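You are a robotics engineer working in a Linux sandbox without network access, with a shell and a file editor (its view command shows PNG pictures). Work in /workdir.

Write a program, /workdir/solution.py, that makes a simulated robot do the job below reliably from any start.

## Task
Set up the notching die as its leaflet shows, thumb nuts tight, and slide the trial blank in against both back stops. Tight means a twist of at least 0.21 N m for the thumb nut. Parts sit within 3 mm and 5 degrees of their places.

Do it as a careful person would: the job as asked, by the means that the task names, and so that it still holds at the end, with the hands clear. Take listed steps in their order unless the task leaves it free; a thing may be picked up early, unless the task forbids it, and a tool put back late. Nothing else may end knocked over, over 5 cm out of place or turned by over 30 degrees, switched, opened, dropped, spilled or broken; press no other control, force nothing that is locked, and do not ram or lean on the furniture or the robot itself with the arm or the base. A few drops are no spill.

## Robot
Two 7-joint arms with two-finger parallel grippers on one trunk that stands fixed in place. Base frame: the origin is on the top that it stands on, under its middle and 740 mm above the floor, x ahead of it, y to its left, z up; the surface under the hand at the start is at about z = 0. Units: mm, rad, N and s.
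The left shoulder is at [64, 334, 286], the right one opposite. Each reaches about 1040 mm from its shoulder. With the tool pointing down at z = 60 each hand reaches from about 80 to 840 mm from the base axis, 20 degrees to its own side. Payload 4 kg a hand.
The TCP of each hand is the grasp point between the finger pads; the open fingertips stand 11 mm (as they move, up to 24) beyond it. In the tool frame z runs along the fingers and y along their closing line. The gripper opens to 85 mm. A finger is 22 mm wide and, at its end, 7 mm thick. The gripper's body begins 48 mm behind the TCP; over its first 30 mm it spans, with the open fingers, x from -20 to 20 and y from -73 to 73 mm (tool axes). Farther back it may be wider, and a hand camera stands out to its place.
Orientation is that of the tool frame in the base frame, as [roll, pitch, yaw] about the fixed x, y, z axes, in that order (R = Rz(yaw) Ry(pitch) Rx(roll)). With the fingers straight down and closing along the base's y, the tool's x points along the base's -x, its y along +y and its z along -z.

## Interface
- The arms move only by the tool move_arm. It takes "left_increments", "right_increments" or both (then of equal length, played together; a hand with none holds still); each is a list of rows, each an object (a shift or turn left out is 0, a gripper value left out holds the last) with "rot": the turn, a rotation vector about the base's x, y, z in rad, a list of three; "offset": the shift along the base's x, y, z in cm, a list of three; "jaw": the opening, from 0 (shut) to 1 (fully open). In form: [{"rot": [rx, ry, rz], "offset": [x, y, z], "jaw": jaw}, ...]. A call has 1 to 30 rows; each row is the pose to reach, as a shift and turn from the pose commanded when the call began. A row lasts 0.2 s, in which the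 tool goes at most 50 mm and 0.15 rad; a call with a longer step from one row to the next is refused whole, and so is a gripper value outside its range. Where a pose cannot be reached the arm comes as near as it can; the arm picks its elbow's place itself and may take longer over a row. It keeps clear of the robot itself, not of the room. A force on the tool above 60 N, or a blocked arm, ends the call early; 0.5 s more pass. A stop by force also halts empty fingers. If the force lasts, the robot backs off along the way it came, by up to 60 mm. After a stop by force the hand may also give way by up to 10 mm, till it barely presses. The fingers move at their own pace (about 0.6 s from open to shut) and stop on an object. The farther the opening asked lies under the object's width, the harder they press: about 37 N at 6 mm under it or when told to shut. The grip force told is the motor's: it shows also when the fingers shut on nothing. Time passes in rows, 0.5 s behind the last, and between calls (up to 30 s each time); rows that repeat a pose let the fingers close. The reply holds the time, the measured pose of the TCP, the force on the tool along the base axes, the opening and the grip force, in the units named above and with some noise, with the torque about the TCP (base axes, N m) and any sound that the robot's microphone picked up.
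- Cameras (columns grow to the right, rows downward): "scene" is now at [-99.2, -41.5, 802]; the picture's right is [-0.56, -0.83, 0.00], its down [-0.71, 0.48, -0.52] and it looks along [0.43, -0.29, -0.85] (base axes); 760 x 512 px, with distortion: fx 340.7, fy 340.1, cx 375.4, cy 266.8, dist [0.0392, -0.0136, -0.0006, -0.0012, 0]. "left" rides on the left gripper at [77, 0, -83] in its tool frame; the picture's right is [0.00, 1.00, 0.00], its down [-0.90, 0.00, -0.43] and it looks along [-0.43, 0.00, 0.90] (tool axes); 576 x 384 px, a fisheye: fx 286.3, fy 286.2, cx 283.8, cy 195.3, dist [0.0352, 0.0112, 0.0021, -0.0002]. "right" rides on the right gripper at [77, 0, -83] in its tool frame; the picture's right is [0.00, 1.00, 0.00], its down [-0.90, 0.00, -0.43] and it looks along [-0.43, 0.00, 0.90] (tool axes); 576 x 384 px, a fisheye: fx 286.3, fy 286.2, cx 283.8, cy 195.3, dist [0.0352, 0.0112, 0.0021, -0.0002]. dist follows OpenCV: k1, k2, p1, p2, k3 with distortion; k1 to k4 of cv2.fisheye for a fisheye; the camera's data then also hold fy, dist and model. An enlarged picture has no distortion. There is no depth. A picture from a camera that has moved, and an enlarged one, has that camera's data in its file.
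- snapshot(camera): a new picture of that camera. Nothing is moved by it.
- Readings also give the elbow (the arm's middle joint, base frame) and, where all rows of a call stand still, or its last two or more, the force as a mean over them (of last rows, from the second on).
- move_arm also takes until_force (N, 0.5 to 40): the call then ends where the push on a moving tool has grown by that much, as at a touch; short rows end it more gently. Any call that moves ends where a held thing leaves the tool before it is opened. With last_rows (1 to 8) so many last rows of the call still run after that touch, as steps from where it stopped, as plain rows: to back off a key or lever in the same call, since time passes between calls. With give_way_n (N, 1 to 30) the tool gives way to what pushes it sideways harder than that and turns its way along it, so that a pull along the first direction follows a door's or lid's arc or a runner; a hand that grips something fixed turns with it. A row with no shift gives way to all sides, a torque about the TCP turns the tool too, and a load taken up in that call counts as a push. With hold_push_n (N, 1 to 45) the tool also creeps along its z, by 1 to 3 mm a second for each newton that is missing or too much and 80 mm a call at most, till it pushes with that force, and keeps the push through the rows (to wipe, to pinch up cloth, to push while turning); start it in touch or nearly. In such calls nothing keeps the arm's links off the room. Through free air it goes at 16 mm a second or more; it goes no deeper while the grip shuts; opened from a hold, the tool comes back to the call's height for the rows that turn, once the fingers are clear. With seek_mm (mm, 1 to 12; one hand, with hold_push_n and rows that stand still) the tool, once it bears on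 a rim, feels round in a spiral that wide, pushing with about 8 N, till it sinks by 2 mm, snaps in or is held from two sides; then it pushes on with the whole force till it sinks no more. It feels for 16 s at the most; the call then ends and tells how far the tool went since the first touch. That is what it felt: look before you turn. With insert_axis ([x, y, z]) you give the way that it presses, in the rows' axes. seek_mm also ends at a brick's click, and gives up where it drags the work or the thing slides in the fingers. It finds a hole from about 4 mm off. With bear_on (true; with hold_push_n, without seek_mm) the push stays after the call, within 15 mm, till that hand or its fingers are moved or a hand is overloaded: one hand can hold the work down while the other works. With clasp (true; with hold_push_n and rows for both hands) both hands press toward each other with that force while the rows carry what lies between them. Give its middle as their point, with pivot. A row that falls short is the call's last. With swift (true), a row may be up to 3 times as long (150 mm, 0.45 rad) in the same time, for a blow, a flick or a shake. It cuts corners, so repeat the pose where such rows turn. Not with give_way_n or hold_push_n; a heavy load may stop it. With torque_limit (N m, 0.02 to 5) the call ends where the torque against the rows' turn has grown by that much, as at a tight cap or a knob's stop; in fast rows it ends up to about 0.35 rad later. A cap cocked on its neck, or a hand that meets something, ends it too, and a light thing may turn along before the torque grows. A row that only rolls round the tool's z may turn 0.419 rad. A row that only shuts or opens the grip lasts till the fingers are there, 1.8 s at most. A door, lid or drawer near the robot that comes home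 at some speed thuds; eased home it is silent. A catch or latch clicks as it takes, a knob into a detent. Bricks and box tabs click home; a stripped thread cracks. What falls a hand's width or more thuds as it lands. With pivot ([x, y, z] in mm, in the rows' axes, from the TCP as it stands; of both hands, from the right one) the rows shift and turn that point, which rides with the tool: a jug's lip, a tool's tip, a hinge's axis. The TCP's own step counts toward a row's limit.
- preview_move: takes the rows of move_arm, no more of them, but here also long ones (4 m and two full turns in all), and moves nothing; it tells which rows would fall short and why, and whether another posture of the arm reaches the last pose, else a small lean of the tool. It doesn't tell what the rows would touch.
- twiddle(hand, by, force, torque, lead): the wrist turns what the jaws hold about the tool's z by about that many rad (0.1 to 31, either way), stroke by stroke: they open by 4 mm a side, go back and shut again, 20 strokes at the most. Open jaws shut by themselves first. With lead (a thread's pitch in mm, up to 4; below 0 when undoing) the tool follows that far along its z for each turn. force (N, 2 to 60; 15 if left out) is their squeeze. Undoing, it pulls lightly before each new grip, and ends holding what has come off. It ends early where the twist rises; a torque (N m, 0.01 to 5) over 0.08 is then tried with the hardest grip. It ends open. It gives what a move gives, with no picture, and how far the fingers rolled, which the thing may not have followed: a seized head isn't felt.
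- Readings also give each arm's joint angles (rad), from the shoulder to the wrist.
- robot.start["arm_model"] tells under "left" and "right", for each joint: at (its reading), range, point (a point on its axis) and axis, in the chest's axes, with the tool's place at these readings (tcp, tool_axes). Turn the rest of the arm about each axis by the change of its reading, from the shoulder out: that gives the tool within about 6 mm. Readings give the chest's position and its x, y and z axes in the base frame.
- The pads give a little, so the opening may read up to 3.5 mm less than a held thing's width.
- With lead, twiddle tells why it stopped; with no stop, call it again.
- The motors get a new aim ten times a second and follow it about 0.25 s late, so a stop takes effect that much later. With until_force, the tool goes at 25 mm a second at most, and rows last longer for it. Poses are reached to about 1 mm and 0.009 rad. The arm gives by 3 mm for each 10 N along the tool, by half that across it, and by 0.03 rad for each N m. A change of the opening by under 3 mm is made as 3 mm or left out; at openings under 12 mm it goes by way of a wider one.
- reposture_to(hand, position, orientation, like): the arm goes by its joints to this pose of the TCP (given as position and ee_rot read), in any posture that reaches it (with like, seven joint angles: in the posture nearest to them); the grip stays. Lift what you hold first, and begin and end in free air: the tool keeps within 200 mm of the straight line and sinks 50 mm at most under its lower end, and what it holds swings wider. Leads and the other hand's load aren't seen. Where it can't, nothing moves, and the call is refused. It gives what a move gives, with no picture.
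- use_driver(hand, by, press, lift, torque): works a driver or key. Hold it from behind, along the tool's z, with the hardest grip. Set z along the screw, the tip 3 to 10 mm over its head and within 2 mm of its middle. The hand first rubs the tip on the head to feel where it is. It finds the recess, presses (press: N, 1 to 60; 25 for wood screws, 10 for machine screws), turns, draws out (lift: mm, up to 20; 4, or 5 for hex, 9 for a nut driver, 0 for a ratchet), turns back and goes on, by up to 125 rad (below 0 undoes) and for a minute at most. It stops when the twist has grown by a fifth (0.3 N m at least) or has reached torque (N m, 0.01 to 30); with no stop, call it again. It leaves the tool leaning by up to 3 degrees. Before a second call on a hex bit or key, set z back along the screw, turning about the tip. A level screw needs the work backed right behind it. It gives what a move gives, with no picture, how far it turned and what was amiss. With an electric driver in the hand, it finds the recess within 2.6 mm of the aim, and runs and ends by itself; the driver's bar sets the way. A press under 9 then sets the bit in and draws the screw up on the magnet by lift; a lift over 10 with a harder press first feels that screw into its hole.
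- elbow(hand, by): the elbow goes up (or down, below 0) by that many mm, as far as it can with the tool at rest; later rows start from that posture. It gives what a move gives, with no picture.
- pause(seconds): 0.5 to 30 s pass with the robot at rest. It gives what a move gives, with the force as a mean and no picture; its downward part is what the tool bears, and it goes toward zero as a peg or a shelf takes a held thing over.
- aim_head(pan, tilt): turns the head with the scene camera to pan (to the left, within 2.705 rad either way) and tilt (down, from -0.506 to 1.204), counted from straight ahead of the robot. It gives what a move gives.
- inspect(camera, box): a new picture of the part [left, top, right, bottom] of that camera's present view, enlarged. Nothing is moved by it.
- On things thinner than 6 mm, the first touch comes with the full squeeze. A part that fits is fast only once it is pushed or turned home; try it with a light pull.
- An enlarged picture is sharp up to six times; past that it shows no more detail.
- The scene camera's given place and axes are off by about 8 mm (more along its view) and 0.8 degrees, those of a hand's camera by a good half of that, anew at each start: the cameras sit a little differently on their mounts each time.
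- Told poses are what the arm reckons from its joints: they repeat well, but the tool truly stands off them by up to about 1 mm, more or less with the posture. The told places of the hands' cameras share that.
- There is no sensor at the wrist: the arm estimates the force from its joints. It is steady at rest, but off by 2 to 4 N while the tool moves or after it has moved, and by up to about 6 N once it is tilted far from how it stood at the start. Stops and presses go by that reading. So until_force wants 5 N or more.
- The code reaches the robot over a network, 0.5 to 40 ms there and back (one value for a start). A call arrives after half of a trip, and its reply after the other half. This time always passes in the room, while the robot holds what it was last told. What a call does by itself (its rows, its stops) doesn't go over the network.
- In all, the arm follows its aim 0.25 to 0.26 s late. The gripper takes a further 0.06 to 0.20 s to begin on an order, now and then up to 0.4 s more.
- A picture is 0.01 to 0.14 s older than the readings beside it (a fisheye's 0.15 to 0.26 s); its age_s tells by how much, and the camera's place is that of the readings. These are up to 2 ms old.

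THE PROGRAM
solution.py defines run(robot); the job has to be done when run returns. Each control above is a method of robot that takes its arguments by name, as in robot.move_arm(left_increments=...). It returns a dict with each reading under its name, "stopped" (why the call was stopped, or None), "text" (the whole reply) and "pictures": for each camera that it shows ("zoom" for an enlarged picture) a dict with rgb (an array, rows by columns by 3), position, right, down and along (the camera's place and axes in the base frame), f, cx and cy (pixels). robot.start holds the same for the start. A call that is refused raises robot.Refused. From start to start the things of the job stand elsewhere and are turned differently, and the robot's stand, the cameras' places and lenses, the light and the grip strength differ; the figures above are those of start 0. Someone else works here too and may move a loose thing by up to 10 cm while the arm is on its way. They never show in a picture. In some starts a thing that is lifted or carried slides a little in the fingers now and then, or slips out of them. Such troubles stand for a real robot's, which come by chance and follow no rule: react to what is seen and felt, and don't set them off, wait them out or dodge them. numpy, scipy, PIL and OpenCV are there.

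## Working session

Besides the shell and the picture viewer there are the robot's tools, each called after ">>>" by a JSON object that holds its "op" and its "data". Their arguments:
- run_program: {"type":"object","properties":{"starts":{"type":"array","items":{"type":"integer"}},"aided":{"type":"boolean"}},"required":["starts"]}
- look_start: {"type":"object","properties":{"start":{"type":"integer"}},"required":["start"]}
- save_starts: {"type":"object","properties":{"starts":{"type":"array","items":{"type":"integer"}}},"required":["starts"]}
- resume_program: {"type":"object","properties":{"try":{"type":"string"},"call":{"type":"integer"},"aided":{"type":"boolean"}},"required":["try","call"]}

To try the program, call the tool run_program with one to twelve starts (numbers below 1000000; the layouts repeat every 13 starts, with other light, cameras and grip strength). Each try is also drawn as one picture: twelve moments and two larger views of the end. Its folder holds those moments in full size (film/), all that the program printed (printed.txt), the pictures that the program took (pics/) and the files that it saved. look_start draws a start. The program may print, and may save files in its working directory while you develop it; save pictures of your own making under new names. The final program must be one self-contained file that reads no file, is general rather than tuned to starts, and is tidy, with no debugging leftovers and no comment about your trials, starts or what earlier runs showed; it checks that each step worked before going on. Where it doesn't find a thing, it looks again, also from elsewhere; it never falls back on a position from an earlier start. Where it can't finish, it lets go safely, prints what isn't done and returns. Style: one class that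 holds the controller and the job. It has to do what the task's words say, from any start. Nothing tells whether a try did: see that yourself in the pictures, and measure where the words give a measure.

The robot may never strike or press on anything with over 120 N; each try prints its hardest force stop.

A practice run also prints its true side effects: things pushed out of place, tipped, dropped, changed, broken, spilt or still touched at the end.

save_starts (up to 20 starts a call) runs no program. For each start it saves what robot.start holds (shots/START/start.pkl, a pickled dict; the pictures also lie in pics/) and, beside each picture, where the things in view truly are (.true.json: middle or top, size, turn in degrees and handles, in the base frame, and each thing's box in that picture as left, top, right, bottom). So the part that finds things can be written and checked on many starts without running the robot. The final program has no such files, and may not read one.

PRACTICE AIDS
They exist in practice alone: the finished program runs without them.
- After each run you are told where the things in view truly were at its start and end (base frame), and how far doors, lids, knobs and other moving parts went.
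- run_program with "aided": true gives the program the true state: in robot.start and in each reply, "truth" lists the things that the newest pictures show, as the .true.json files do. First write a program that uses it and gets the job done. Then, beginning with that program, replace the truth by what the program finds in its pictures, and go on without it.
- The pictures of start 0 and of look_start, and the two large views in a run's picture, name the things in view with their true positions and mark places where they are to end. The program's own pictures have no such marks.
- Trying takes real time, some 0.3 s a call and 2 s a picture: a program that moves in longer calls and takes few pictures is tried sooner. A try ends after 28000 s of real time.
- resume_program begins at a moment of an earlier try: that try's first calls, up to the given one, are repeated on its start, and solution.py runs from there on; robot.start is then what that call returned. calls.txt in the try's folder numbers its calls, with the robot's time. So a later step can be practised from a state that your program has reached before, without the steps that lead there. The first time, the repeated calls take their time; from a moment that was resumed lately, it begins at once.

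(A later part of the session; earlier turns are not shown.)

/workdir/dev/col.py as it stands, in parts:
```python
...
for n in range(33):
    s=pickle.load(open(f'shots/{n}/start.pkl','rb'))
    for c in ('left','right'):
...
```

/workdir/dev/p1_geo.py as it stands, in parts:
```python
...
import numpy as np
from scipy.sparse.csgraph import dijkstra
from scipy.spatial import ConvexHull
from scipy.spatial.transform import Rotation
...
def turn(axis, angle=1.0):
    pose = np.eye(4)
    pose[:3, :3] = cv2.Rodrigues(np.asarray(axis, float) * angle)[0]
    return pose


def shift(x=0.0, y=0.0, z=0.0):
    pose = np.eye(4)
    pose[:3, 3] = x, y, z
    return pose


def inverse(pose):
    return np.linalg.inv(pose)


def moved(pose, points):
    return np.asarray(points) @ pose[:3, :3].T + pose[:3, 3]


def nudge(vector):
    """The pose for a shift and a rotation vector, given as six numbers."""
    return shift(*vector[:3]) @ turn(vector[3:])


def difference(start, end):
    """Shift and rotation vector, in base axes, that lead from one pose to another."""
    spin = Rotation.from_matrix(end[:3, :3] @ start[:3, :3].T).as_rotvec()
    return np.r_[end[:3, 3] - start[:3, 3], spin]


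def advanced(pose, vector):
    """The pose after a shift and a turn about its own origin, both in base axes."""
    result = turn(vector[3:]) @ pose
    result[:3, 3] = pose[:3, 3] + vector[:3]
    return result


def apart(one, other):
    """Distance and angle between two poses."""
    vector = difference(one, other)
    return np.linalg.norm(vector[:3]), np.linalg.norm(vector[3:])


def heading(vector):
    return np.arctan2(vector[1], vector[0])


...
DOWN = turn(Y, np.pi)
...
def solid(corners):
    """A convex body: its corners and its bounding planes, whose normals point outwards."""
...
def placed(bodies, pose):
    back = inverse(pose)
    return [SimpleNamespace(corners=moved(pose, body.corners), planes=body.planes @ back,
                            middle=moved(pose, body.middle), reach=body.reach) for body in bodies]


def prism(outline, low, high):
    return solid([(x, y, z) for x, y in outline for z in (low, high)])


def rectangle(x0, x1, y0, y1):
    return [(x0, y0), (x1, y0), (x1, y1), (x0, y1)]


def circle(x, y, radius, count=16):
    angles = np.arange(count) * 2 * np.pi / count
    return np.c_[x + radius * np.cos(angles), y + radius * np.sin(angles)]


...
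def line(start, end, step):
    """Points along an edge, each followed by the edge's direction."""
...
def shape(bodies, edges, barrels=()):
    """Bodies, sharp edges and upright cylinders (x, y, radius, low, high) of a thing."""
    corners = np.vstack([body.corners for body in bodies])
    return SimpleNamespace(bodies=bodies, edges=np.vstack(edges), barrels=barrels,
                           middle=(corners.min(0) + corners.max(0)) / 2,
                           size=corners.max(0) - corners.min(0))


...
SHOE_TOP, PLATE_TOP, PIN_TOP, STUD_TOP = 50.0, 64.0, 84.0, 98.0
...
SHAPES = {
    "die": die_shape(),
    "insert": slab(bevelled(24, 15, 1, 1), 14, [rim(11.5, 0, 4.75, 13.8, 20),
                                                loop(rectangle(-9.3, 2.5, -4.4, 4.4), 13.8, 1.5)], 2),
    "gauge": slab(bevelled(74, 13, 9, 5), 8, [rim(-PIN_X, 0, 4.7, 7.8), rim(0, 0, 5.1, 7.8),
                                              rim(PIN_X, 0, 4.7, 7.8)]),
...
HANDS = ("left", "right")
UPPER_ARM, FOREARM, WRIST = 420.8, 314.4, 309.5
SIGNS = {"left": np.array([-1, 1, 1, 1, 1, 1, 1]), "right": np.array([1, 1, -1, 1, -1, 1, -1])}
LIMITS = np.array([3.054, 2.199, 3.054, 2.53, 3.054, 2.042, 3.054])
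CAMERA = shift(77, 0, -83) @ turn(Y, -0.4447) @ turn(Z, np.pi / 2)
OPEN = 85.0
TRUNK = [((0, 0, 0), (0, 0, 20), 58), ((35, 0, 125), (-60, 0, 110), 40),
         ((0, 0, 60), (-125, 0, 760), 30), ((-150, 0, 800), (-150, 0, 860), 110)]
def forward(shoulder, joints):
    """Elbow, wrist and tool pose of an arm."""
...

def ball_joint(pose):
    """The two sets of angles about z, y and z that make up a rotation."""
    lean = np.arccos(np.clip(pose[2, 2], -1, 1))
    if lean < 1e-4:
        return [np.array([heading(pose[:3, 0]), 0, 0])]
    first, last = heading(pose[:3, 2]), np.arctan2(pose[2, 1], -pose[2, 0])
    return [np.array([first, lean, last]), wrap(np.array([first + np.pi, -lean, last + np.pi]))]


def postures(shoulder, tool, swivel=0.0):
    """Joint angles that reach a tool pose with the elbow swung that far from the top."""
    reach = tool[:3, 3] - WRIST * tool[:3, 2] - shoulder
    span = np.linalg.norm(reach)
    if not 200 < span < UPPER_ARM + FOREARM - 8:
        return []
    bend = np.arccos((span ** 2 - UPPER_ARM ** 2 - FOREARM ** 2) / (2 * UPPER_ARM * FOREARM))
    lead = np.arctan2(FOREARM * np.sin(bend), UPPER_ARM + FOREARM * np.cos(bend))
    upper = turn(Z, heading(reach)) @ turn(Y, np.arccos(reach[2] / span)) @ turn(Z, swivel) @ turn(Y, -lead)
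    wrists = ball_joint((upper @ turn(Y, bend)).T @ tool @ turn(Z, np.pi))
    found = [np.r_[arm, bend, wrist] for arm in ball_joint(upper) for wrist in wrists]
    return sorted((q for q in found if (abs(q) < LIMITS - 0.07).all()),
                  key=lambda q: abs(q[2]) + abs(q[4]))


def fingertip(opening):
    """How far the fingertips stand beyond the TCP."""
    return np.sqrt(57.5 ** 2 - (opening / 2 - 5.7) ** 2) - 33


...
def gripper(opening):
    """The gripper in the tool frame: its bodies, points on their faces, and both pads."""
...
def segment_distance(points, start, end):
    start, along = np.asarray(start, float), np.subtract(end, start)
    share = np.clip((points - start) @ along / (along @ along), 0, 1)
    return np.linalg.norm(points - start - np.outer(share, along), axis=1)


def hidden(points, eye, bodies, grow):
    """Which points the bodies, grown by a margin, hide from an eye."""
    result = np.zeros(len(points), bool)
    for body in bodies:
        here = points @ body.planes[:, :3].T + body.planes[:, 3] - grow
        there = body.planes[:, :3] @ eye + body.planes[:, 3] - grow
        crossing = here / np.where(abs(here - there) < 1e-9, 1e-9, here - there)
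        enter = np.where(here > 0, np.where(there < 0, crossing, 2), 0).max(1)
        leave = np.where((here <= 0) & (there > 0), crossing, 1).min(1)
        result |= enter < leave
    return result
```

```bash
cd /workdir && python3 - <<'E'
s=open('dev/p1_geo.py').read()
s=s.replace("from scipy.sparse.csgraph import dijkstra\n","from scipy import ndimage\nfrom scipy.optimize import least_squares\nfrom scipy.sparse.csgraph import dijkstra\n")
old=s[s.index("def postures("):s.index("def fingertip(")]
new='''def postures(shoulder, tool, swivels=np.linspace(-0.9, 0.9, 7)):
    """Sets of joint angles that reach a tool pose with the elbow swung that far from the top."""
    reach = tool[:3, 3] - WRIST * tool[:3, 2] - shoulder
    span = np.linalg.norm(reach)
    if not 200 < span < UPPER_ARM + FOREARM - 8:
        return []
    bend = np.arccos((span ** 2 - UPPER_ARM ** 2 - FOREARM ** 2) / (2 * UPPER_ARM * FOREARM))
    lead = np.arctan2(FOREARM * np.sin(bend), UPPER_ARM + FOREARM * np.cos(bend))
    aimed, flange = turn(Z, heading(reach)) @ turn(Y, np.arccos(reach[2] / span)), tool @ turn(Z, np.pi)
    found = []
    for swivel in swivels:
        upper = aimed @ turn(Z, swivel) @ turn(Y, -lead)
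        wrists = ball_joint((upper @ turn(Y, bend)).T @ flange)
        found += [np.r_[arm, bend, wrist] for arm in ball_joint(upper) for wrist in wrists]
    return sorted((q for q in found if (abs(q) < LIMITS - 0.07).all()), key=strain)


def strain(joints):
    """How awkward a posture is: rolled links, and joints near their ends."""
    return 0.5 * (abs(joints[2]) + abs(joints[4])) + 3 * np.maximum(0, abs(joints) - LIMITS + 0.3).sum()


'''
s=s.replace(old,new)
# move hidden to the vision part
i=s.index("def hidden(")
hid=s[i:]; s=s[:i].rstrip()+"\n"
open('dev/p1_geo.py','w').write(s)
open('dev/p2_vis.py','w').write('''

# ---------------------------------------------------------------------------- pictures

CELL = 2.0


def make_view(picture, mount):
    """An undistorted picture with its camera's pose, corrected by the measured mounting error."""
    axes = np.transpose([picture["right"], picture["down"], picture["along"]])
    told = shift(*picture["position"]) @ turn(Rotation.from_matrix(axes).as_rotvec())
    image = np.log(cv2.GaussianBlur(picture["rgb"].astype(np.float32), (0, 0), 0.8) + 8)
    grain = np.median(np.linalg.norm(image[::3, 1::3] - image[::3, :-1:3], axis=2))
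    return SimpleNamespace(told=told, eye=told @ mount, f=picture["f"], image=image, grain=grain,
                           centre=np.array([picture["cx"], picture["cy"]]), screens=[])


def project(view, points):
    local = moved(inverse(view.eye), points)
    return view.centre + view.f * local[..., :2] / np.maximum(local[..., 2:], 1)


def sample(image, pixels, border=cv2.BORDER_REPLICATE):
    return cv2.remap(image, pixels.astype(np.float32), None, cv2.INTER_LINEAR, borderMode=border)


'''+hid+'''

def outline(view, kind, pose, screens):
    """The points, with their directions, on those edges of a thing that a picture can show."""
    form, eye = SHAPES[kind], moved(inverse(pose), view.eye[:3, 3])
    edges = [form.edges]
    for x, y, radius, low, high in form.barrels:
        towards = eye[:2] - (x, y)
        spread = np.arccos(radius / max(np.linalg.norm(towards), radius))
        for angle in (heading(towards) + spread, heading(towards) - spread):
            side = x + radius * np.cos(angle), y + radius * np.sin(angle)
            edges.append(line((*side, low), (*side, high), 1.5))
    edges = np.vstack(edges)
    edges = edges[~hidden(edges[:, :3], eye, form.bodies, -0.8)]
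    points = moved(pose, edges[:, :3])
    pixels = project(view, points)
    inside = ((pixels > 4) & (pixels < np.array(view.image.shape[1::-1]) - 5)).all(1)
    return edges[inside & ~hidden(points, view.eye[:3, 3], view.screens + screens, 1.5)]


def cross_sections(view, edges, poses, reach):
    """How clear an edge the picture shows across each edge point, every half pixel within reach.

    Also gives how far each point goes across its edge from the first pose to each of the others.
    """
    pixels = project(view, moved(poses[0], edges[:, :3]))
    along = project(view, moved(poses[0], edges[:, :3] + 0.1 * edges[:, 3:])) - pixels
    along /= np.linalg.norm(along, axis=1, keepdims=True) + 1e-9
    across = along[:, ::-1] * (-1, 1)
    slopes = [((project(view, moved(pose, edges[:, :3])) - pixels) * across).sum(1) for pose in poses[1:]]
    track = pixels[:, None] + np.arange(-reach - 1, reach + 1.1, 0.5)[:, None] * across[:, None]
    strips = [sample(view.image, track + step * along[:, None]) for step in (-2, 0, 2)]
    strip = sum(strips) / 3
    rise = np.linalg.norm(strip[:, 4:] - strip[:, :-4], axis=2)
    askew = np.linalg.norm(strips[2] - strips[0], axis=2)[:, 2:-2] / 2
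    rise = np.maximum(rise - 0.5 * askew, 0)
    return rise / (rise + 0.04 + 3 * view.grain), np.transpose(slopes)


def align(views, kind, pose, spread, screens=(), frame=None):
    """Fits a thing's edges to pictures; returns its pose and the share of its edges that match.

    spread tells how far the first pose may be off, along and about the axes of frame, which by
    default are the base axes in the thing's middle. The search narrows round by round.
    """
    frame = shift(*moved(pose, SHAPES[kind].middle)) if frame is None else frame
    basis = np.diag(spread)[np.flatnonzero(spread)]
    random = np.random.default_rng(0)

    def posed(amounts):
        return frame @ nudge(amounts @ basis) @ inverse(frame) @ pose

    def measure(amounts, scale):
        poses = [posed(amounts + step) for step in np.eye(len(basis) + 1, len(basis), -1) / 100]
        seen = [(view, outline(view, kind, poses[0], list(screens))) for view in views]
        seen = [(view, edges) for view, edges in seen if len(edges) >= 12]
        if not seen:
            return None, None
        pixels_per_mm = max(view.f / apart(view.eye, frame)[0] for view, _ in seen)
        far = np.linalg.norm(np.multiply(spread, np.repeat([1, SHAPES[kind].size.max() / 2], 3)))
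        reach = int(min(2 * scale * far * pixels_per_mm, 120)) + 3
        strength, slopes = zip(*(cross_sections(view, edges, poses, reach) for view, edges in seen))
        return np.vstack(strength), 200 * np.vstack(slopes)

    amounts, share = np.zeros(len(basis)), 0.0
    for scale in (1, 0.45, 0.2, 0.08, 0, 0, 0):
        strength, slopes = measure(amounts, scale)
        if strength is None:
            return pose, 0.0
        rows, middle = np.arange(len(strength)), strength.shape[1] // 2
        if scale:
            width = 1 + 2 * int(0.12 * scale * np.median(np.linalg.norm(slopes, axis=1)))
            strength = ndimage.uniform_filter1d(ndimage.maximum_filter1d(strength, width), width)
            steps = scale * random.normal(size=(3000, len(basis)))
            steps[0] = 0
            columns = np.clip(np.rint(middle + steps @ slopes.T).astype(int), 0, 2 * middle)
            score = strength[rows, columns].mean(1) - 0.004 * ((amounts + steps) ** 2).sum(1)
            amounts = amounts + steps[score.argmax()]
            continue
        peak = 1 + (strength * np.exp(-np.linspace(-1, 1, 2 * middle + 1) ** 2 / 2))[:, 1:-1].argmax(1)
        before, best, after = (strength[rows, peak + k] for k in (-1, 0, 1))
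        bow = np.minimum(before - 2 * best + after, -1e-6)
        misses = peak - middle + np.clip((before - after) / (2 * bow), -1, 1)
        weights = np.where(best > 0.3, best, 0) / (1 + (misses / 2) ** 2)
        normal = slopes.T * weights @ slopes + 20 * np.eye(len(basis))
        amounts = amounts + np.linalg.solve(normal, slopes.T @ (weights * misses) - 20 * amounts)
        share = np.mean((best > 0.35) & (abs(misses) < 3))
    return posed(amounts), share
''')
E
cat > dev/t6.py <<'E'
import sys,time,pickle
exec(open('dev/p1_geo.py').read()+open('dev/p2_vis.py').read())
L=pickle.load(open('runs/005_start1/log.pkl','rb'))
def draw(v,rgb,kind,pose,screens=[]):
    im=(255*(rgb/255.)**.7).astype(np.uint8).copy()
    for u in project(v,moved(pose,outline(v,kind,pose,screens)[:,:3])): cv2.circle(im,(int(round(u[0]*8)),int(round(u[1]*8))),8,(255,0,255),-1,cv2.LINE_AA,3)
    return im
out=[]
def test(i,kind,pose,spread,op=85):
    e=L[i]; v=make_view(e['pic'],np.eye(4)); v.screens=placed(gripper(op).bodies,v.told@inverse(CAMERA))
    t=time.time(); p,s=align([v],kind,pose,spread)
    print(i,kind,p[:3,3].round(1),np.degrees(heading(p[:3,0])).round(1),round(s,2),'t',round(time.time()-t,2),'grain',round(float(v.grain),4))
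    out.append(draw(v,e['pic']['rgb'],kind,p))
for i,e in enumerate(L):
    if e['kind']=='zoom' and i>22: print(i,e['hand'],e['X'],end='; ')
print()
test(1,'die',shift(335,165,0)@turn(Z,.03),[6,6,3,.01,.01,.04])
test(5,'die',shift(335,165,0)@turn(Z,.03),[6,6,3,.01,.01,.04])
S=[5,5,1.5,0,0,.07]
for i,k,p,y in [(24,'stripper',(423,421),32-90),(24,'stripper',(423,421),32+90),(26,'gauge',(566,535),167+90),(28,'blank',(253,426,40),-8),(32,'insert',(159,205),-98),(32,'insert',(159,205),82),(34,'nut',(276,-72),0),(36,'stop',(173,-43),0)]:
    test(i,k,shift(*p)@turn(Z,np.radians(y+2)),S if k not in('nut','stop') else S[:5]+[0])
out=[cv2.resize(o,(400,400),interpolation=cv2.INTER_AREA) for o in out]
cv2.imwrite('dev/m.png',np.vstack([np.hstack(out[:5]),np.hstack(out[5:])])[...,::-1])
E
python3 dev/t6.py
```

```text
23 left [350.  45.  55.]; 24 left [423. 421.   5.]; 25 left [423. 421.   5.]; 26 left [566. 535.   4.]; 27 left [566. 535.   4.]; 28 left [253. 426.  40.]; 29 left [253. 426.  40.]; 30 right [182.  56.   5.]; 31 right [182.  56.   5.]; 32 right [159. 205.   7.]; 33 right [159. 205.   7.]; 34 right [276. -72.   8.]; 35 right [276. -72.   8.]; 36 right [173. -43.  15.]; 37 right [173. -43.  15.]; 38 right [ 291. -165.    9.]; 39 right [ 291. -165.    9.]; 41 right [0, 0, 50]; 42 right [380, 400, 330]; 43 right [380, 400, 330]; 44 right [380, 400, 330]; 45 right [380, 400, 280]; 46 right [380, 400, 280]; 47 right [380, 400, 280]; 
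1 die [329.1 171.9  -0.4] 0.4 1.0 t 0.23 grain 0.0144
5 die [329.3 171.9  -1. ] 0.4 0.97 t 0.11 grain 0.0175
24 stripper [421.8 423.3  -1.2] -57.7 1.0 t 0.04 grain 0.0143
24 stripper [421.8 423.3  -1.1] 122.3 0.68 t 0.04 grain 0.0143
26 gauge [564.8 536.8  -1.3] -102.6 0.92 t 0.04 grain 0.0137
28 blank [251.5 427.4  39.7] -8.1 1.0 t 0.03 grain 0.0119
32 insert [157.9 198.6   0. ] -98.9 0.83 t 0.04 grain 0.0107
32 insert [157.8 198.2   0.2] 81.1 0.64 t 0.04 grain 0.0107
34 nut [274.1 -78.4   2.2] 2.0 0.78 t 0.03 grain 0.0091
36 stop [172.  -50.4   1.5] 2.0 0.75 t 0.03 grain 0.0093
```

View /workdir/dev/m.png

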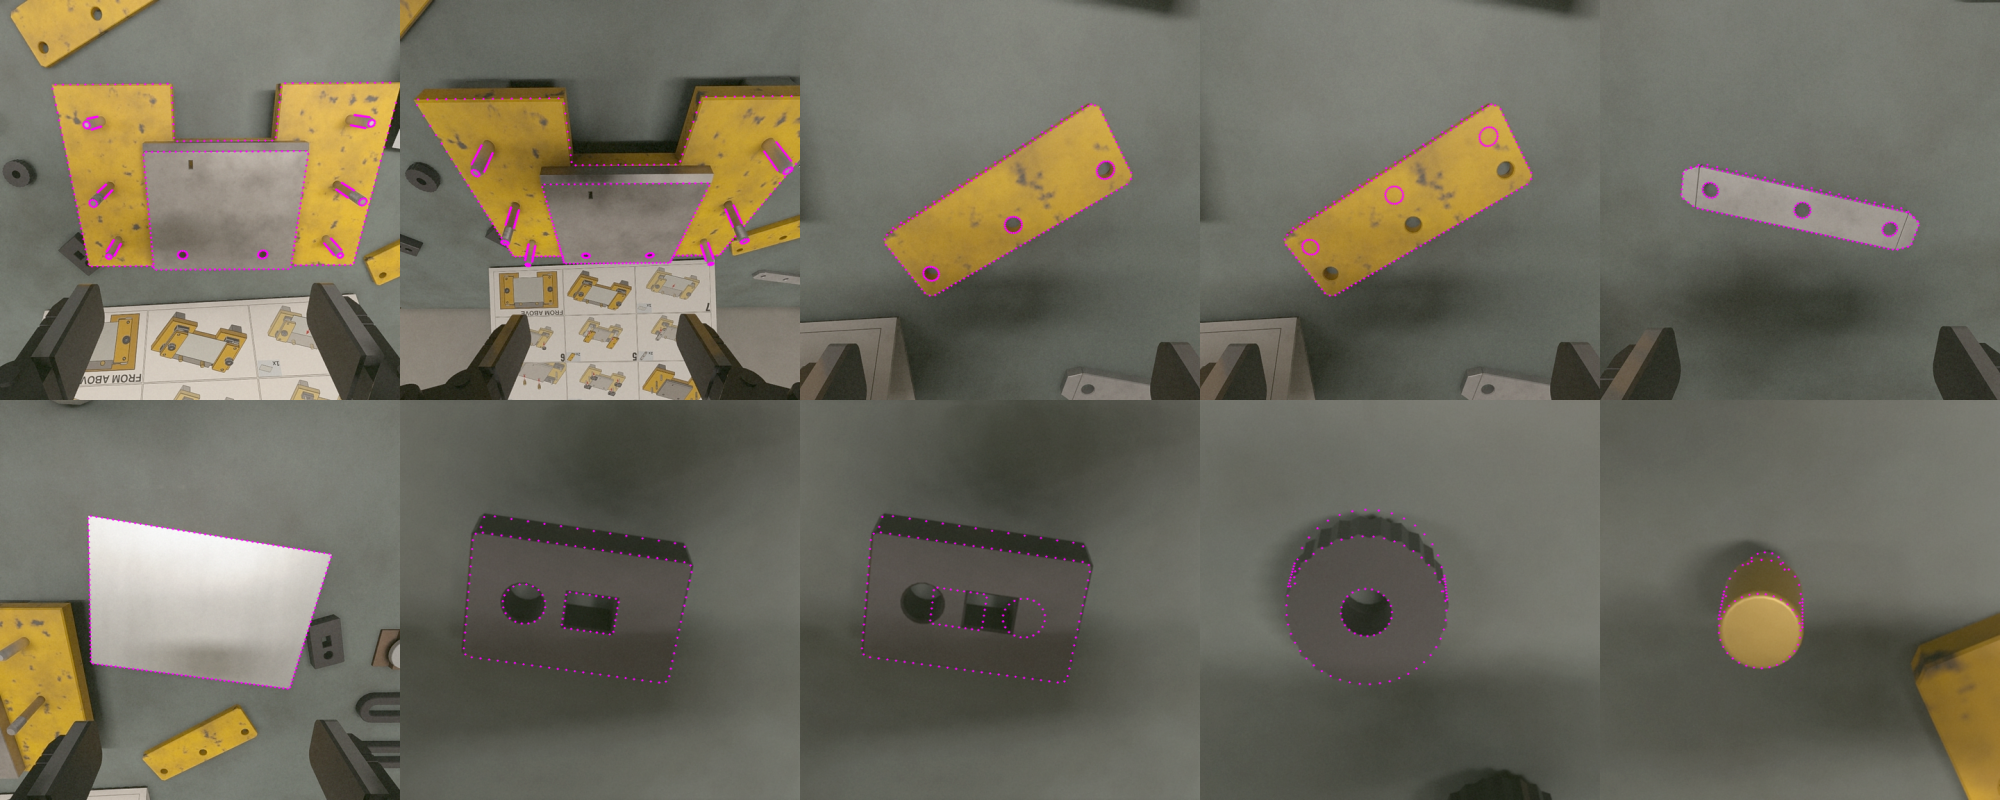

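```bash
cd /workdir && python3 - <<'E'
s=open('dev/p1_geo.py').read()
s=s.replace('''def prism(outline, low, high):''','''def rod(start, end, radius):
    across = np.linalg.svd([np.subtract(end, start)])[2][1:]
    return solid([point + spoke for point in (start, end) for spoke in circle(0, 0, radius, 10) @ across])


def prism(outline, low, high):''')
s=s.replace('''def ball_joint(pose):''','''def links(shoulder, joints):
    """Column, upper arm, forearm and wrist of an arm, each as its two ends and its radius."""
    elbow, wrist, tool = forward(shoulder, joints)
    return [(shoulder * (1, 1, 0), shoulder, 48), (shoulder, elbow, 50), (elbow, wrist, 44),
            (wrist, moved(tool, (0, 0, -140)), 44)]


def ball_joint(pose):''')
open('dev/p1_geo.py','w').write(s)
s=open('dev/p2_vis.py').read()
s=s.replace('''CELL = 2.0
''','''CELL = 2.0
GRID = np.dstack(np.meshgrid(np.arange(-150, 900, CELL), np.arange(-1250, 1250, CELL), indexing="ij"))


def cells(points):
    """Index of the cells of the bench map under some points."""
    index = np.rint((np.asarray(points)[..., :2] - GRID[0, 0]) / CELL).astype(int)
    return tuple(np.clip(index, 0, np.array(GRID.shape[:2]) - 1).T)


def distance_to(mask):
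    return CELL * cv2.distanceTransform((~mask).astype(np.uint8), cv2.DIST_L2, 5).clip(0, 999)
''')
open('dev/p2_vis.py','w').write(s)
open('dev/p2b_det.py','w').write('''

def silhouette(view, bodies, grow):
    """The pixels that some bodies cover, and those within grow pixels of them."""
    mask = np.zeros(view.image.shape[:2], np.uint8)
    for body in bodies:
        depth = moved(inverse(view.eye), body.corners)[:, 2] - 10
        front, back = body.corners[depth > 0], body.corners[depth <= 0]
        if len(front):
            share = depth[depth > 0, None] / (depth[depth > 0, None] - depth[depth <= 0])
            cuts = front[:, None] + share[..., None] * (back - front[:, None])
            pixels = project(view, np.vstack([front, cuts.reshape(-1, 3)])).clip(-3e4, 3e4)
            cv2.fillConvexPoly(mask, cv2.convexHull(pixels.round().astype(np.int32)), 1)
    return cv2.dilate(mask, np.ones((2 * grow + 1,) * 2)) > 0


def overhead(view, layer, height):
    """A layer of a picture, laid on the bench map as if all it shows were at one height."""
    pixels = project(view, np.dstack([GRID, np.full(GRID.shape[:2], height)]))
    return sample(layer.astype(np.float32), pixels.clip(-9, 3e4), cv2.BORDER_CONSTANT)


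def colours(view):
    """Which pixels show the green mat, and which something yellow, pale or dark."""
    red, green, blue = cv2.split(cv2.GaussianBlur(view.image, (0, 0), 0.8))
    warmth = red - blue
    yellow = warmth > np.percentile(warmth, 25) + 0.65
    return {"yellow": yellow & (green - blue > 0.55)}


@lru_cache(maxsize=None)
def stencil(kind, degrees):
    """Weights that count a colour for a thing within its outline and against it just outside."""
    outlines, near, far = LOOKS[kind][2:]
    size = int(np.linalg.norm(np.vstack(outlines), axis=1).max() + far) // int(CELL) + 2
    inside = np.zeros((2 * size + 1,) * 2, np.uint8)
    for corners in outlines:
        spots = np.array(corners) @ turn(Z, np.radians(degrees))[:2, :2].T / CELL + size
        cv2.fillConvexPoly(inside, np.rint(spots[:, ::-1] * 16).astype(np.int32), 1, shift=4)
    around = (distance_to(inside > 0) > near) & (distance_to(inside > 0) <= far)
    return ((inside / inside.sum() - around / around.sum()) / 2).astype(np.float32)


def patches(view, kind, colour, shown, least):
    """Rough poses of patches that have a thing's colour and outline, the likeliest first."""
    height, turns = LOOKS[kind][:2]
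    plan = overhead(view, np.where(colour, 1, -1) * shown, height)
    if not (plan > 0).any():
        return []
    left, top, width, depth = cv2.boundingRect((plan > 0).astype(np.uint8))
    part = np.s_[max(top - 60, 0):top + depth + 60, max(left - 60, 0):left + width + 60]
    scores = np.array([cv2.filter2D(plan[part], -1, stencil(kind, degrees), borderType=cv2.BORDER_CONSTANT)
                       for degrees in turns])
    best, found = scores.max(0), []
    while best.max() > least and len(found) < 8:
        cell = np.unravel_index(best.argmax(), best.shape)
        yaw = np.radians(turns[scores[:, cell[0], cell[1]].argmax()])
        found.append((shift(*GRID[part][cell]) @ turn(Z, yaw), float(best[cell])))
        best[np.linalg.norm(GRID[part] - GRID[part][cell], axis=2) < max(20, SHAPES[kind].size.max() / 2)] = 0
    return found


LOOKS = {
    "die": (SHOE_TOP, range(-60, 61, 6), [rectangle(-83, 88, 74 * side, 141 * side) for side in (1, -1)], 8, 30),
}
''')
open('dev/p3_cls.py','w').write('''

# ---------------------------------------------------------------------------- controller and job

AIR = 16.0
YAWS = np.arange(12) * np.pi / 6


class DieSetter:
    """Finds the die and its parts and puts them together, with whichever arm suits each step.

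    A step that did not work raises RuntimeError.
    """

    def __init__(self, robot):
        self.robot, self.readings = robot, dict(robot.start)
        chest, axes = np.array(self.readings["chest position"]), np.array(self.readings["chest axes"])
        self.shoulder = {}
        for hand in HANDS:
            foot, hinge = self.readings["arm_model"][hand]["point"][:2]
            self.shoulder[hand] = chest + np.array([foot[0], foot[1], hinge[2]]) @ axes
        self.mount = {}
        self.offset = {hand: np.zeros(3) for hand in HANDS}
        self.active = None
        self.die = None
        self.things = []
        self.load = None
        self.mat = np.zeros(GRID.shape[:2], bool)
        self.stuff = np.zeros(GRID.shape[:2], bool)
        self.map_obstacles()

    # ------------------------------------------------------------------ readings and plain moves

    def command(self, control, **arguments):
        """Calls one of the robot's controls; returns why it was stopped, or None."""
        try:
            reply = getattr(self.robot, control)(**arguments)
        except self.robot.Refused as refusal:
            raise RuntimeError(f"{control} was refused: {refusal}") from None
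        self.readings.update(reply)
        return reply["stopped"]

    def tool(self, hand):
        spin = Rotation.from_euler("xyz", self.readings[f"{hand}_ee_rot"]).as_rotvec()
        return shift(*(self.readings[f"{hand}_position"] + self.offset[hand])) @ turn(spin)

    def joints(self, hand):
        return SIGNS[hand] * self.readings[f"{hand}_joint angles"]

    def opening(self, hand):
        return int(np.clip(round(self.readings[f"{hand}_opening"]), 0, OPEN))

    def rows(self, hand, poses, opening=None):
        start, rows = self.tool(hand), []
        for pose in poses:
            vector = difference(start, pose)
            rows.append({"offset": (vector[:3] / 10).tolist(), "rot": vector[3:].tolist()})
            if opening is not None:
                rows[-1]["jaw"] = float(opening / OPEN)
        return {f"{hand}_increments": rows}

    def follow(self, hand, poses, step=48.0, rest=0, opening=None, **options):
        """Leads the tool through poses, at most step mm a row; returns why it was stopped."""
        poses = list(poses) + [poses[-1]] * rest
        while poses:
            path = [self.tool(hand)]
            for pose in poses:
                start, vector = path[-1], difference(path[-1], pose)
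                length, angle = apart(start, pose)
                count = int(max(length / step, angle / 0.14)) + 1
                path += [advanced(start, vector * k / count) for k in range(1, count + 1)]
            stopped = self.command("move_arm", **self.rows(hand, path[1:22], opening), **options)
            if stopped:
                return stopped
            if apart(self.tool(hand), path[:22][-1])[0] > 25:
                return "the arm fell short"
            poses = path[22:]
        return None

    def move(self, hand, *poses, **options):
        """Like follow, for free air, where nothing may stop the tool."""
        stopped = self.follow(hand, poses, **options)
        length, angle = apart(self.tool(hand), poses[-1])
        if stopped or length > 4 or angle > 0.05:
            raise RuntimeError(f"the {hand} hand did not get through: {stopped or 'it fell short'}")

    def reposture(self, hand, joints):
        tool = forward(self.shoulder[hand], joints)[2]
        angles = Rotation.from_matrix(tool[:3, :3]).as_euler("xyz")
        stopped = self.command("reposture_to", hand=hand, position=(tool[:3, 3] - self.offset[hand]).tolist(),
                               orientation=angles.tolist(), like=(SIGNS[hand] * joints).tolist())
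        if stopped:
            raise RuntimeError(f"the {hand} arm did not get through: {stopped}")

    # ------------------------------------------------------------------ keeping clear

    def map_obstacles(self):
        """Turns the bench map into distances from low clutter, bulky things and the leaflets."""
        def broad(mask, radius):
            return distance_to(distance_to(~mask) > radius) - radius

        x = GRID[..., 0]
        known = self.mat | footprint(self.bodies(), 25)
        behind = x > (self.die[0, 3] + 110 if self.die is not None else 420)
        self.barriers = [(distance_to(self.stuff) - CELL / 2, 18, 0), (broad(~known & (x > 230), 30), 110, 0),
                         (broad(~known & behind, 40), 275, 0.3)]
        self.wall = max(690, np.percentile(x[self.mat], 99.5)) if self.mat.any() else 690

    def bodies(self, without=None):
        """The solid bodies of the die and of all known things that are not in a hand."""
        found = [] if self.die is None else placed(SHAPES["die"].bodies, self.die)
        for thing in self.things:
            if thing is not without and not (self.load and thing is self.load.thing):
                found += placed(SHAPES[thing.kind].bodies, thing.pose)
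        return found

    def surroundings(self, hand, without=None):
        """What an arm has to keep clear of: solid bodies, and the rest of the robot."""
        other = HANDS[hand == "left"]
        tool = self.tool(other)
        robot = TRUNK + links(self.shoulder[other], self.joints(other))
        robot.append((moved(tool, (20, 0, -110)), moved(tool, (0, 0, -50)), 85))
        return SimpleNamespace(bodies=self.bodies(without), robot=robot)

    def room(self, hand, joints, around, opening, cargo=None, floor=None):
        """The least gap that a posture leaves, less a reserve for the arm and for the robot itself.

        cargo holds points of a carried thing in the tool frame; floor is the height to stay above.
        """
        tool = forward(self.shoulder[hand], joints)[2]
        column, upper, fore, wrist = links(self.shoulder[hand], joints)
        local = gripper(opening).points
        if floor is not None:
            local = np.vstack([local[::3]] + ([] if cargo is None else [cargo]))
        arm = np.vstack([np.linspace(start, end, 8) for start, end, _ in (fore, wrist)])
        points = np.vstack([moved(tool, local), arm])
        radii = np.r_[np.zeros(len(local)), np.full(len(arm), fore[2])]
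        gaps = np.r_[np.where(local[:, 2] < -30, points[:len(local), 2] - 3, 99), arm[:, 2]]
        if floor is not None:
            gaps = np.minimum(gaps, points[:, 2] - floor)
        gaps = np.minimum(gaps, self.wall - 10 - points[:, 0])
        for distance, height, lean in self.barriers:
            beside = distance[cells(points - lean * points[:, 2:] * X)] - (10 if lean else 0)
            gaps = np.minimum(gaps, np.maximum(beside, points[:, 2] - height))
        low, high = points.min(0), points.max(0)
        for body in around.bodies:
            if np.linalg.norm(body.middle.clip(low, high) - body.middle) < body.reach + 75:
                gaps = np.minimum(gaps, (points @ body.planes[:, :3].T + body.planes[:, 3]).max(1))
        gaps[len(local):] -= 10
        for start, end, radius in around.robot + [column]:
            gaps = np.minimum(gaps, segment_distance(points, start, end) - radius - 12)
        own = np.r_[:len(local), len(local) + 10:len(points)]
        gaps[own] = np.minimum(gaps[own], segment_distance(points[own], *upper[:2]) - upper[2] - 12)
        return (gaps - radii).min()

    def nearest(self, hand, tool, joints):
        """The posture for a tool pose that lies nearest to a given one, or None if it is far."""
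        options = postures(self.shoulder[hand], tool)
        best = min(options, key=lambda q: np.linalg.norm(q - joints), default=None)
        return best if best is not None and abs(best - joints).max() < 1.2 else None

    def route(self, hand, goal, opening):
        """Postures that lead to a goal through free air when the joints go straight between them."""
        start, shoulder, around = self.joints(hand), self.shoulder[hand], self.surroundings(hand)
        cargo = None
        if self.load:
            cargo = moved(inverse(self.load.grip), SHAPES[self.load.thing.kind].edges[::3, :3])

        def room(joints):
            return self.room(hand, joints, around, opening, cargo, floor=30)

        ends = [(joints, room(joints)) for joints in (start, goal)]

        def free(joints):
            return room(joints) >= min(AIR, *(gap - 2 + 30 * np.linalg.norm(joints - q) for q, gap in ends))

        def passable(a, b):
            steps = np.linspace(a, b, int(np.linalg.norm((b - a) * (30, 30, 20, 25, 12, 15, 6))) + 3)[1:-1]
            return all(map(free, steps[np.argsort(np.arange(len(steps)) * 0.618 % 1)]))

        nodes, fresh, tried, random = [start, goal], [], {}, np.random.default_rng(0)
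        for joints in (start, goal):
            tool = forward(shoulder, joints)[2]
            fresh += [self.nearest(hand, shift(z=rise) @ tool, joints) for rise in (60, 140, 250)]
            fresh += [np.r_[joints[0], 0.1, 0, 1.6, 0, 1.44, joints[6]], np.r_[joints[0], 0.1, 0, 1.6, joints[4:]]]
        for _ in range(6):
            nodes += [q for q in fresh if q is not None and (abs(q) < LIMITS - 0.07).all() and free(q)]
            lengths = np.linalg.norm((np.array(nodes)[:, None] - nodes) * (1.5, 2, 1, 1.5, 1, 1, 0.6), axis=2) + 0.1
            while True:
                for edge in (edge for edge, good in tried.items() if not good):
                    lengths[edge] = lengths[edge[::-1]] = 0
                previous, chain = dijkstra(lengths, indices=1, return_predecessors=True)[1], [0]
                if previous[0] < 0:
                    break
                while chain[-1] != 1:
                    chain.append(previous[chain[-1]])
                for edge in zip(chain, chain[1:]):
                    if edge not in tried:
                        tried[edge] = passable(nodes[edge[0]], nodes[edge[1]])
                    if not tried[edge]:
                        break
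                else:
                    return [nodes[k] for k in chain]
            fresh = [np.mean(random.choice(nodes, 2), axis=0) + random.normal(0, 0.3, 7) for _ in range(40)]
        raise RuntimeError(f"the {hand} arm finds no free way")

    def travel(self, hand, goal, opening=None):
        """Takes an arm to a posture through free air, once the other arm is out of the way."""
        if self.active != hand:
            self.active = hand
            self.park(HANDS[hand == "left"])
        self.go(hand, goal, opening)

    def go(self, hand, goal, opening=None):
        route = self.route(hand, goal, max(self.opening(hand), opening or 0))
        shoulder = self.shoulder[hand]
        if np.abs(route)[:, [2, 4]].max() < 1.0:
            poses = []
            for start, end in zip(route, route[1:]):
                tools = [forward(shoulder, q)[2] for q in np.linspace(start, end, 9)]
                count = max(max(np.divide(apart(a, b), (46, 0.135))) for a, b in zip(tools, tools[1:]))
                poses += [forward(shoulder, q)[2] for q in np.linspace(start, end, int(8 * count) + 2)[1:]]
            stopped = self.follow(hand, poses, rest=2, opening=opening)
            if stopped:
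                raise RuntimeError(f"the {hand} hand did not get through: {stopped}")
            length, angle = apart(self.tool(hand), poses[-1])
            if length < 4 and angle < 0.05 and abs(self.joints(hand) - goal)[4:].max() < 0.6:
                return
            route = self.route(hand, goal, self.opening(hand))
        for start, end in zip(route, route[1:]):
            for joints in np.linspace(start, end, int(abs(end - start)[:6].max() / 1.3) + 2)[1:]:
                self.reposture(hand, joints)
        self.follow(hand, [forward(shoulder, goal)[2]], rest=1, opening=opening)

    def park(self, hand):
        """Turns an arm aside, high above the bench."""
        parked = np.array([np.sign(self.shoulder[hand][1]) * 1.65, 0.08, 0, 1.64, 0, 1.42, 0])
        parked[6] = self.joints(hand)[6].clip(-2.5, 2.5)
        if abs(self.joints(hand) - parked).max() > 0.25:
            self.go(hand, parked)

    # ------------------------------------------------------------------ looking

    def picture(self, camera, box):
        self.command("inspect", camera=camera, box=[int(edge) for edge in box])
        view = make_view(self.readings["pictures"]["zoom"], self.mount.get(camera, np.eye(4)))
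        robot = TRUNK[:3] + [link for hand in HANDS for link in links(self.shoulder[hand], self.joints(hand))
                             [:2 if hand == camera else 4]]
        view.screens = [rod(start, end, radius + 8) for start, end, radius in robot]
        for hand in HANDS:
            if hand == camera:
                tool = view.told @ inverse(CAMERA)
                self.offset[hand] = tool[:3, 3] - self.readings[f"{hand}_position"]
            view.screens += placed(gripper(self.opening(hand)).bodies, self.tool(hand))
        return view

    def look(self, hand, point, half):
        """An enlarged picture from a hand's camera of what lies within half mm of a point."""
        lens = self.robot.start["pictures"][hand]
        size = np.array(lens["rgb"].shape[1::-1])
        local = moved(inverse(self.tool(hand) @ CAMERA @ self.mount.get(hand, np.eye(4))), point)
        aside = np.hypot(*local[:2]) + 1e-6
        centre = (lens["cx"], lens["cy"]) + lens["f"] * np.arctan2(aside, local[2]) * local[:2] / aside
        reach = min(lens["f"] * np.arctan(half / np.linalg.norm(local)), size[1] / 2)
        centre = centre.clip(reach, size - reach)
        return self.picture(hand, np.r_[centre - reach, centre + reach])

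    def look_from_afar(self, hands, point, distance, half, earlier=()):
        """Takes a hand to where it has a clear view of a point, unlike the earlier views, and looks."""
        options = []
        for hand, yaw, tilt in product(hands, YAWS, (0, 0.3, -0.3, 0.6)):
            upright = turn(Z, yaw) @ turn(Y, tilt) @ DOWN
            sight = moved(upright @ CAMERA @ turn(X, 0.2), (0, 0, distance))
            tool = shift(*(point - sight)) @ upright
            for joints in postures(self.shoulder[hand], tool, [0])[:1]:
                alike = [apart(view.eye, tool @ CAMERA) for view in earlier]
                cost = (0.3 * np.linalg.norm(joints - self.joints(hand)) + strain(joints) + abs(tilt)
                        + 2 * (hand != self.active)
                        + sum(4 * np.exp(-(length / 400) ** 2 - (angle / 1.1) ** 2) for length, angle in alike))
                options.append((cost, hand, joints, moved(tool, CAMERA[:3, 3])))
        ring = point + np.c_[circle(0, 0, half / 2, 8), np.zeros(8)]
        robot = [rod(start, end, radius) for hand in HANDS for start, end, radius in
                 links(self.shoulder[hand], self.joints(hand))[:1]] + [rod(*part) for part in TRUNK[:3]]
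        options.sort(key=lambda option: option[0] + 3 * hidden(ring, option[3], robot, 0).mean())
        for _, hand, joints, _ in options:
            around = self.surroundings(hand)
            if hand != self.active:
                around.robot = TRUNK
            if self.room(hand, joints, around, int(OPEN), floor=30) > AIR:
                self.travel(hand, joints, OPEN)
                return self.look(hand, point, half)
        raise RuntimeError("no hand can get a view of the place")

    def find_die(self):
        """Finds the die with the head's camera and makes sure of it with a hand's."""
        height, width = self.robot.start["pictures"]["scene"]["rgb"].shape[:2]
        for pan in (None, 0.0, -0.8, 0.8):
            if pan is not None:
                for hand in HANDS:
                    self.park(hand)
                self.command("aim_head", pan=pan, tilt=1.0)
                self.command("pause", seconds=0.5)
            view = self.picture("scene", (0, 0, width, height))
            shown = ~silhouette(view, view.screens, 0)
            for pose, _ in patches(view, "die", colours(view)["yellow"], shown, 0.45)[:2]:
                hand = min(HANDS, key=lambda hand: np.linalg.norm(self.shoulder[hand] - pose[:3, 3]))
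                if self.calibrate(hand, pose):
                    return
        raise RuntimeError("the die was not found")

    def calibrate(self, hand, rough):
        """Measures the die and how a hand's camera is mounted, from three sides."""
        views, poses = [], []
        for _ in range(5):
            view = self.look_from_afar([hand], moved(rough, (0, 0, SHOE_TOP)), 340, 200, views)
            shown = ~silhouette(view, view.screens, 4)
            for pose, _ in patches(view, "die", colours(view)["yellow"], shown, 0.6)[:1]:
                pose, share = align([view], "die", pose, (5, 5, 3, 0.01, 0.01, 0.04))
                if share > 0.7:
                    views.append(view)
                    poses.append(pose)
                    rough = pose
            if len(views) in (0, 3):
                break
        if len(views) < 3:
            return False
        points = SHAPES["die"].edges[::5, :3]

        def misfit(values):
            mount, die = nudge(values[:6]), shift(*values[6:8]) @ turn(Z, values[8])
            errors = [project(view, moved(view.eye @ inverse(view.told @ mount) @ die, points))
                      - project(view, moved(pose, points)) for view, pose in zip(views, poses)]
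            return np.r_[np.ravel(errors), 0.3 * values[:3]]

        fit = least_squares(misfit, np.r_[np.zeros(6), rough[:2, 3], heading(rough[:3, 0])], x_scale="jac")
        self.mount[hand] = nudge(fit.x[:6])
        self.die = shift(*fit.x[6:8]) @ turn(Z, fit.x[8])
        self.last_fit = fit
        self.map_obstacles()
        return True
''')
s=open('dev/p2_vis.py').read()
s=s.replace('''def make_view(''','''def footprint(bodies, grow):
    """The cells of the bench map under some bodies or within grow mm of them."""
    mask = np.zeros(GRID.shape[:2], np.uint8)
    for body in bodies:
        cv2.fillConvexPoly(mask, cv2.convexHull(np.transpose(cells(body.corners)[::-1]).astype(np.int32)), 1)
    return distance_to(mask > 0) <= grow


def make_view(''')
open('dev/p2_vis.py','w').write(s)
E
cat > dev/build.py <<'E'
"""python3 dev/build.py [extra.py ...]  -> solution.py (final parts + extras)"""
import sys,glob
parts=sorted(glob.glob('/workdir/dev/p[0-9]*.py'))
src=''.join(open(p).read() for p in parts)
open('/workdir/dev/sol.py','w').write(src)
for e in sys.argv[1:]: src+='\n\n'+open('/workdir/dev/'+e).read()
open('/workdir/solution.py','w').write(src)
print(len(src.splitlines()),'lines')
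E
cat > dev/dbg.py <<'E'
import pickle, time, traceback
LOG=[]
class Tap:
    def __init__(s,robot): s._r=robot; s.start=robot.start; s.Refused=robot.Refused; s.n=0
    def __getattr__(s,name):
        def call(**kw):
            s.n+=1
            try: r=getattr(s._r,name)(**kw)
            except s.Refused as e:
                trace('REFUSED',name,e); raise
            h=kw.get('hand') or ('left' if 'left_increments' in kw else 'right')
            if name in('move_arm','reposture_to','twiddle'):
                trace(f"#{s.n} t={r['clock']} {name} {h[0]} n={len(kw.get(h+'_increments',[]))} p={r[h+'_position']} F={r[h+'_contact_force']} o={r[h+'_opening']} q={np.round(r[h+'_joint angles'],2).tolist()}",r['stopped'] or '',r.get('sound',''),r.get('heard',''))
            else: trace(f"#{s.n} {name}")
            return r
        return call
TR=open('trace.txt','w')
def trace(*a): print(*a,file=TR,flush=True)
def say(*a): print(*a); trace(*a)
def fmt(p): return f"{np.round(p[:3,3],1).tolist()} yaw {np.degrees(heading(p[:3,0])):.1f} tilt {np.degrees(np.arccos(min(1,p[2,2]))):.1f}"
_pic=DieSetter.picture
def picture(self,camera,box):
    v=_pic(self,camera,box); v.id=len(LOG); z=dict(self.readings['pictures']['zoom']); z['rgb']=cv2.imencode('.png',z['rgb'],[cv2.IMWRITE_PNG_COMPRESSION,1])[1]
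    LOG.append(dict(pic=z,camera=camera,mount=self.mount.get(camera,np.eye(4)),screens=v.screens,tool=self.tool(camera) if camera in HANDS else None,die=self.die,call=self.robot.n,truth=self.readings.get('truth'),
        things=[(t.kind,t.pose.copy()) for t in self.things],load=self.load and (self.load.thing.kind,self.load.grip.copy())))
    trace('  view',v.id,camera,'eye',v.eye[:3,3].round())
    return v
DieSetter.picture=picture
_align=align
def align(views,kind,pose,spread,screens=(),frame=None):
    p,s=_align(views,kind,pose,spread,screens,frame)
    for v in views: LOG[v.id].setdefault('fits',[]).append(dict(kind=kind,start=pose,pose=p,share=s,spread=spread,frame=frame,views=[w.id for w in views],screens=list(screens)))
    return p,s
def finish(): pickle.dump(LOG,open('views.pkl','wb'))
E
cat > dev/x1.py <<'E'
def run(robot):
    d=DieSetter(Tap(robot))
    try:
        d.find_die(); h=d.active
        say('die',fmt(d.die),'mount',np.round(d.last_fit.x[:6]*[1,1,1,1e3,1e3,1e3],1),'rms',np.sqrt(np.mean(d.last_fit.fun**2)).round(2))
        for x,y in ((130,-330),(450,-330),(450,0),(450,330),(130,330),(130,0)):
            d.look_from_afar([h],np.array([x,d.die[1,3]+y,0]),460,300)
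        say('clock',d.readings['clock'])
    except Exception: say(traceback.format_exc())
    finish()
E
python3 dev/build.py dbg.py x1.py && cat > dev/t7.py <<'E'
import sys,pickle,time; sys.path.insert(0,'dev')
from sol import *
class R: pass
for n in range(0,33):
    r=R(); r.start=pickle.load(open(f'shots/{n}/start.pkl','rb')); d=DieSetter(r)
    p=dict(r.start['pictures']['scene']); K=np.array([[p['f'],0,p['cx']],[0,p['f'],p['cy']],[0,0,1]]); p['rgb']=cv2.undistort(p['rgb'],K,np.array(p['dist']))
    d.command=lambda *a,**k: d.readings.update(pictures={'zoom':p})
    t=time.time(); v=d.picture('scene',(0,0,760,512))
    f=patches(v,'die',colours(v)['yellow'],~silhouette(v,v.screens,0),0.3)
    print(n,[(a[:2,3].tolist(),round(np.degrees(heading(a[:3,0]))),round(s,2)) for a,s in f[:3]],round(time.time()-t,2))
    if n==0: m=silhouette(v,v.screens,0); o=p['rgb'].copy(); o[m]//=2; o[colours(v)['yellow']]=(255,0,0); cv2.imwrite('dev/m.png',o[...,::-1])
E
python3 dev/t7.py
```

```text
898 lines
0 [([348.0, -534.0], 0, 0.61), ([432.0, -328.0], -30, 0.45)] 0.33
1 [([346.0, 164.0], 0, 0.87), ([348.0, -56.0], 0, 0.4), ([352.0, 314.0], -48, 0.38)] 0.3
2 [([324.0, 164.0], 0, 0.85), ([312.0, 378.0], 6, 0.4), ([324.0, -52.0], 0, 0.38)] 0.43
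3 [([318.0, -364.0], -12, 0.37), ([308.0, -578.0], 0, 0.35)] 0.28
4 [([330.0, 186.0], 0, 0.82), ([332.0, -28.0], 0, 0.48), ([302.0, 394.0], 12, 0.38)] 0.26
5 [([302.0, -532.0], 0, 0.5), ([312.0, -316.0], -6, 0.42)] 0.35
6 [([332.0, 176.0], 0, 0.81), ([306.0, 386.0], 12, 0.42), ([332.0, -44.0], 0, 0.38)] 0.36
7 [([344.0, -520.0], 12, 0.53), ([318.0, -308.0], 0, 0.41)] 0.32
8 [([340.0, 180.0], 0, 0.87), ([356.0, -40.0], 6, 0.57), ([326.0, 394.0], 6, 0.39)] 0.39
9 [([318.0, 180.0], 0, 0.89), ([332.0, -32.0], 6, 0.49), ([340.0, 346.0], -54, 0.41)] 0.34
10 [([322.0, 172.0], 0, 0.79), ([380.0, -36.0], 24, 0.37), ([324.0, 386.0], 0, 0.35)] 0.36
11 [([326.0, -432.0], 0, 0.68), ([324.0, -216.0], 0, 0.54)] 0.48
12 [([328.0, 174.0], 0, 0.87), ([328.0, -40.0], 0, 0.46), ([314.0, 384.0], 6, 0.35)] 0.34
13 [([344.0, -518.0], 0, 0.65), ([436.0, -318.0], -24, 0.45), ([292.0, -316.0], 24, 0.33)] 0.46
14 [([334.0, 170.0], 0, 0.89), ([334.0, -42.0], 0, 0.46), ([290.0, 374.0], 18, 0.42)] 0.36
15 [([304.0, 164.0], 0, 0.85), ([290.0, 376.0], 6, 0.46), ([304.0, -48.0], 0, 0.39)] 0.44
16 [([306.0, -366.0], -12, 0.34), ([288.0, -582.0], 0, 0.33)] 0.31
17 [([322.0, 162.0], 0, 0.83), ([322.0, -52.0], 0, 0.49), ([306.0, 374.0], 6, 0.41)] 0.35
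18 [([96.0, -630.0], -24, 0.35), ([342.0, -530.0], 0, 0.31)] 0.43
19 [([340.0, 178.0], 0, 0.8), ([312.0, 390.0], 12, 0.39), ([340.0, -42.0], 0, 0.38)] 0.36
20 [([346.0, -520.0], 12, 0.62), ([320.0, -304.0], 0, 0.41)] 0.4
21 [([326.0, 170.0], 0, 0.89), ([342.0, -46.0], 6, 0.58), ([342.0, 384.0], -6, 0.4)] 0.39
22 [([324.0, 174.0], 0, 0.87), ([338.0, -38.0], 6, 0.48), ([298.0, 384.0], 12, 0.46)] 0.3
23 [([330.0, 168.0], 0, 0.89), ([330.0, -44.0], 0, 0.47), ([344.0, 382.0], -6, 0.4)] 0.6
24 [([348.0, -436.0], 0, 0.7), ([346.0, -220.0], 0, 0.54), ([376.0, -656.0], 0, 0.31)] 0.38
25 [([334.0, 182.0], 0, 0.86), ([332.0, -34.0], 0, 0.46), ([322.0, 394.0], 6, 0.36)] 0.31
26 [([328.0, -528.0], 0, 0.58), ([412.0, -326.0], -30, 0.45)] 0.44
27 [([312.0, 172.0], 0, 0.89), ([312.0, 386.0], 0, 0.44), ([312.0, -42.0], 0, 0.44)] 0.33
28 [([332.0, 176.0], 0, 0.86), ([320.0, 388.0], 6, 0.41), ([332.0, -38.0], 0, 0.39)] 0.38
29 [([288.0, -574.0], 0, 0.37), ([306.0, -360.0], -12, 0.37)] 0.27
30 [([328.0, 180.0], 0, 0.82), ([328.0, -34.0], 0, 0.48), ([310.0, 392.0], 6, 0.36)] 0.37
31 [([324.0, -518.0], 0, 0.54), ([334.0, -302.0], -6, 0.42)] 0.29
32 [([326.0, 180.0], 0, 0.81), ([300.0, 390.0], 12, 0.42), ([326.0, -36.0], 0, 0.39)] 0.33
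```

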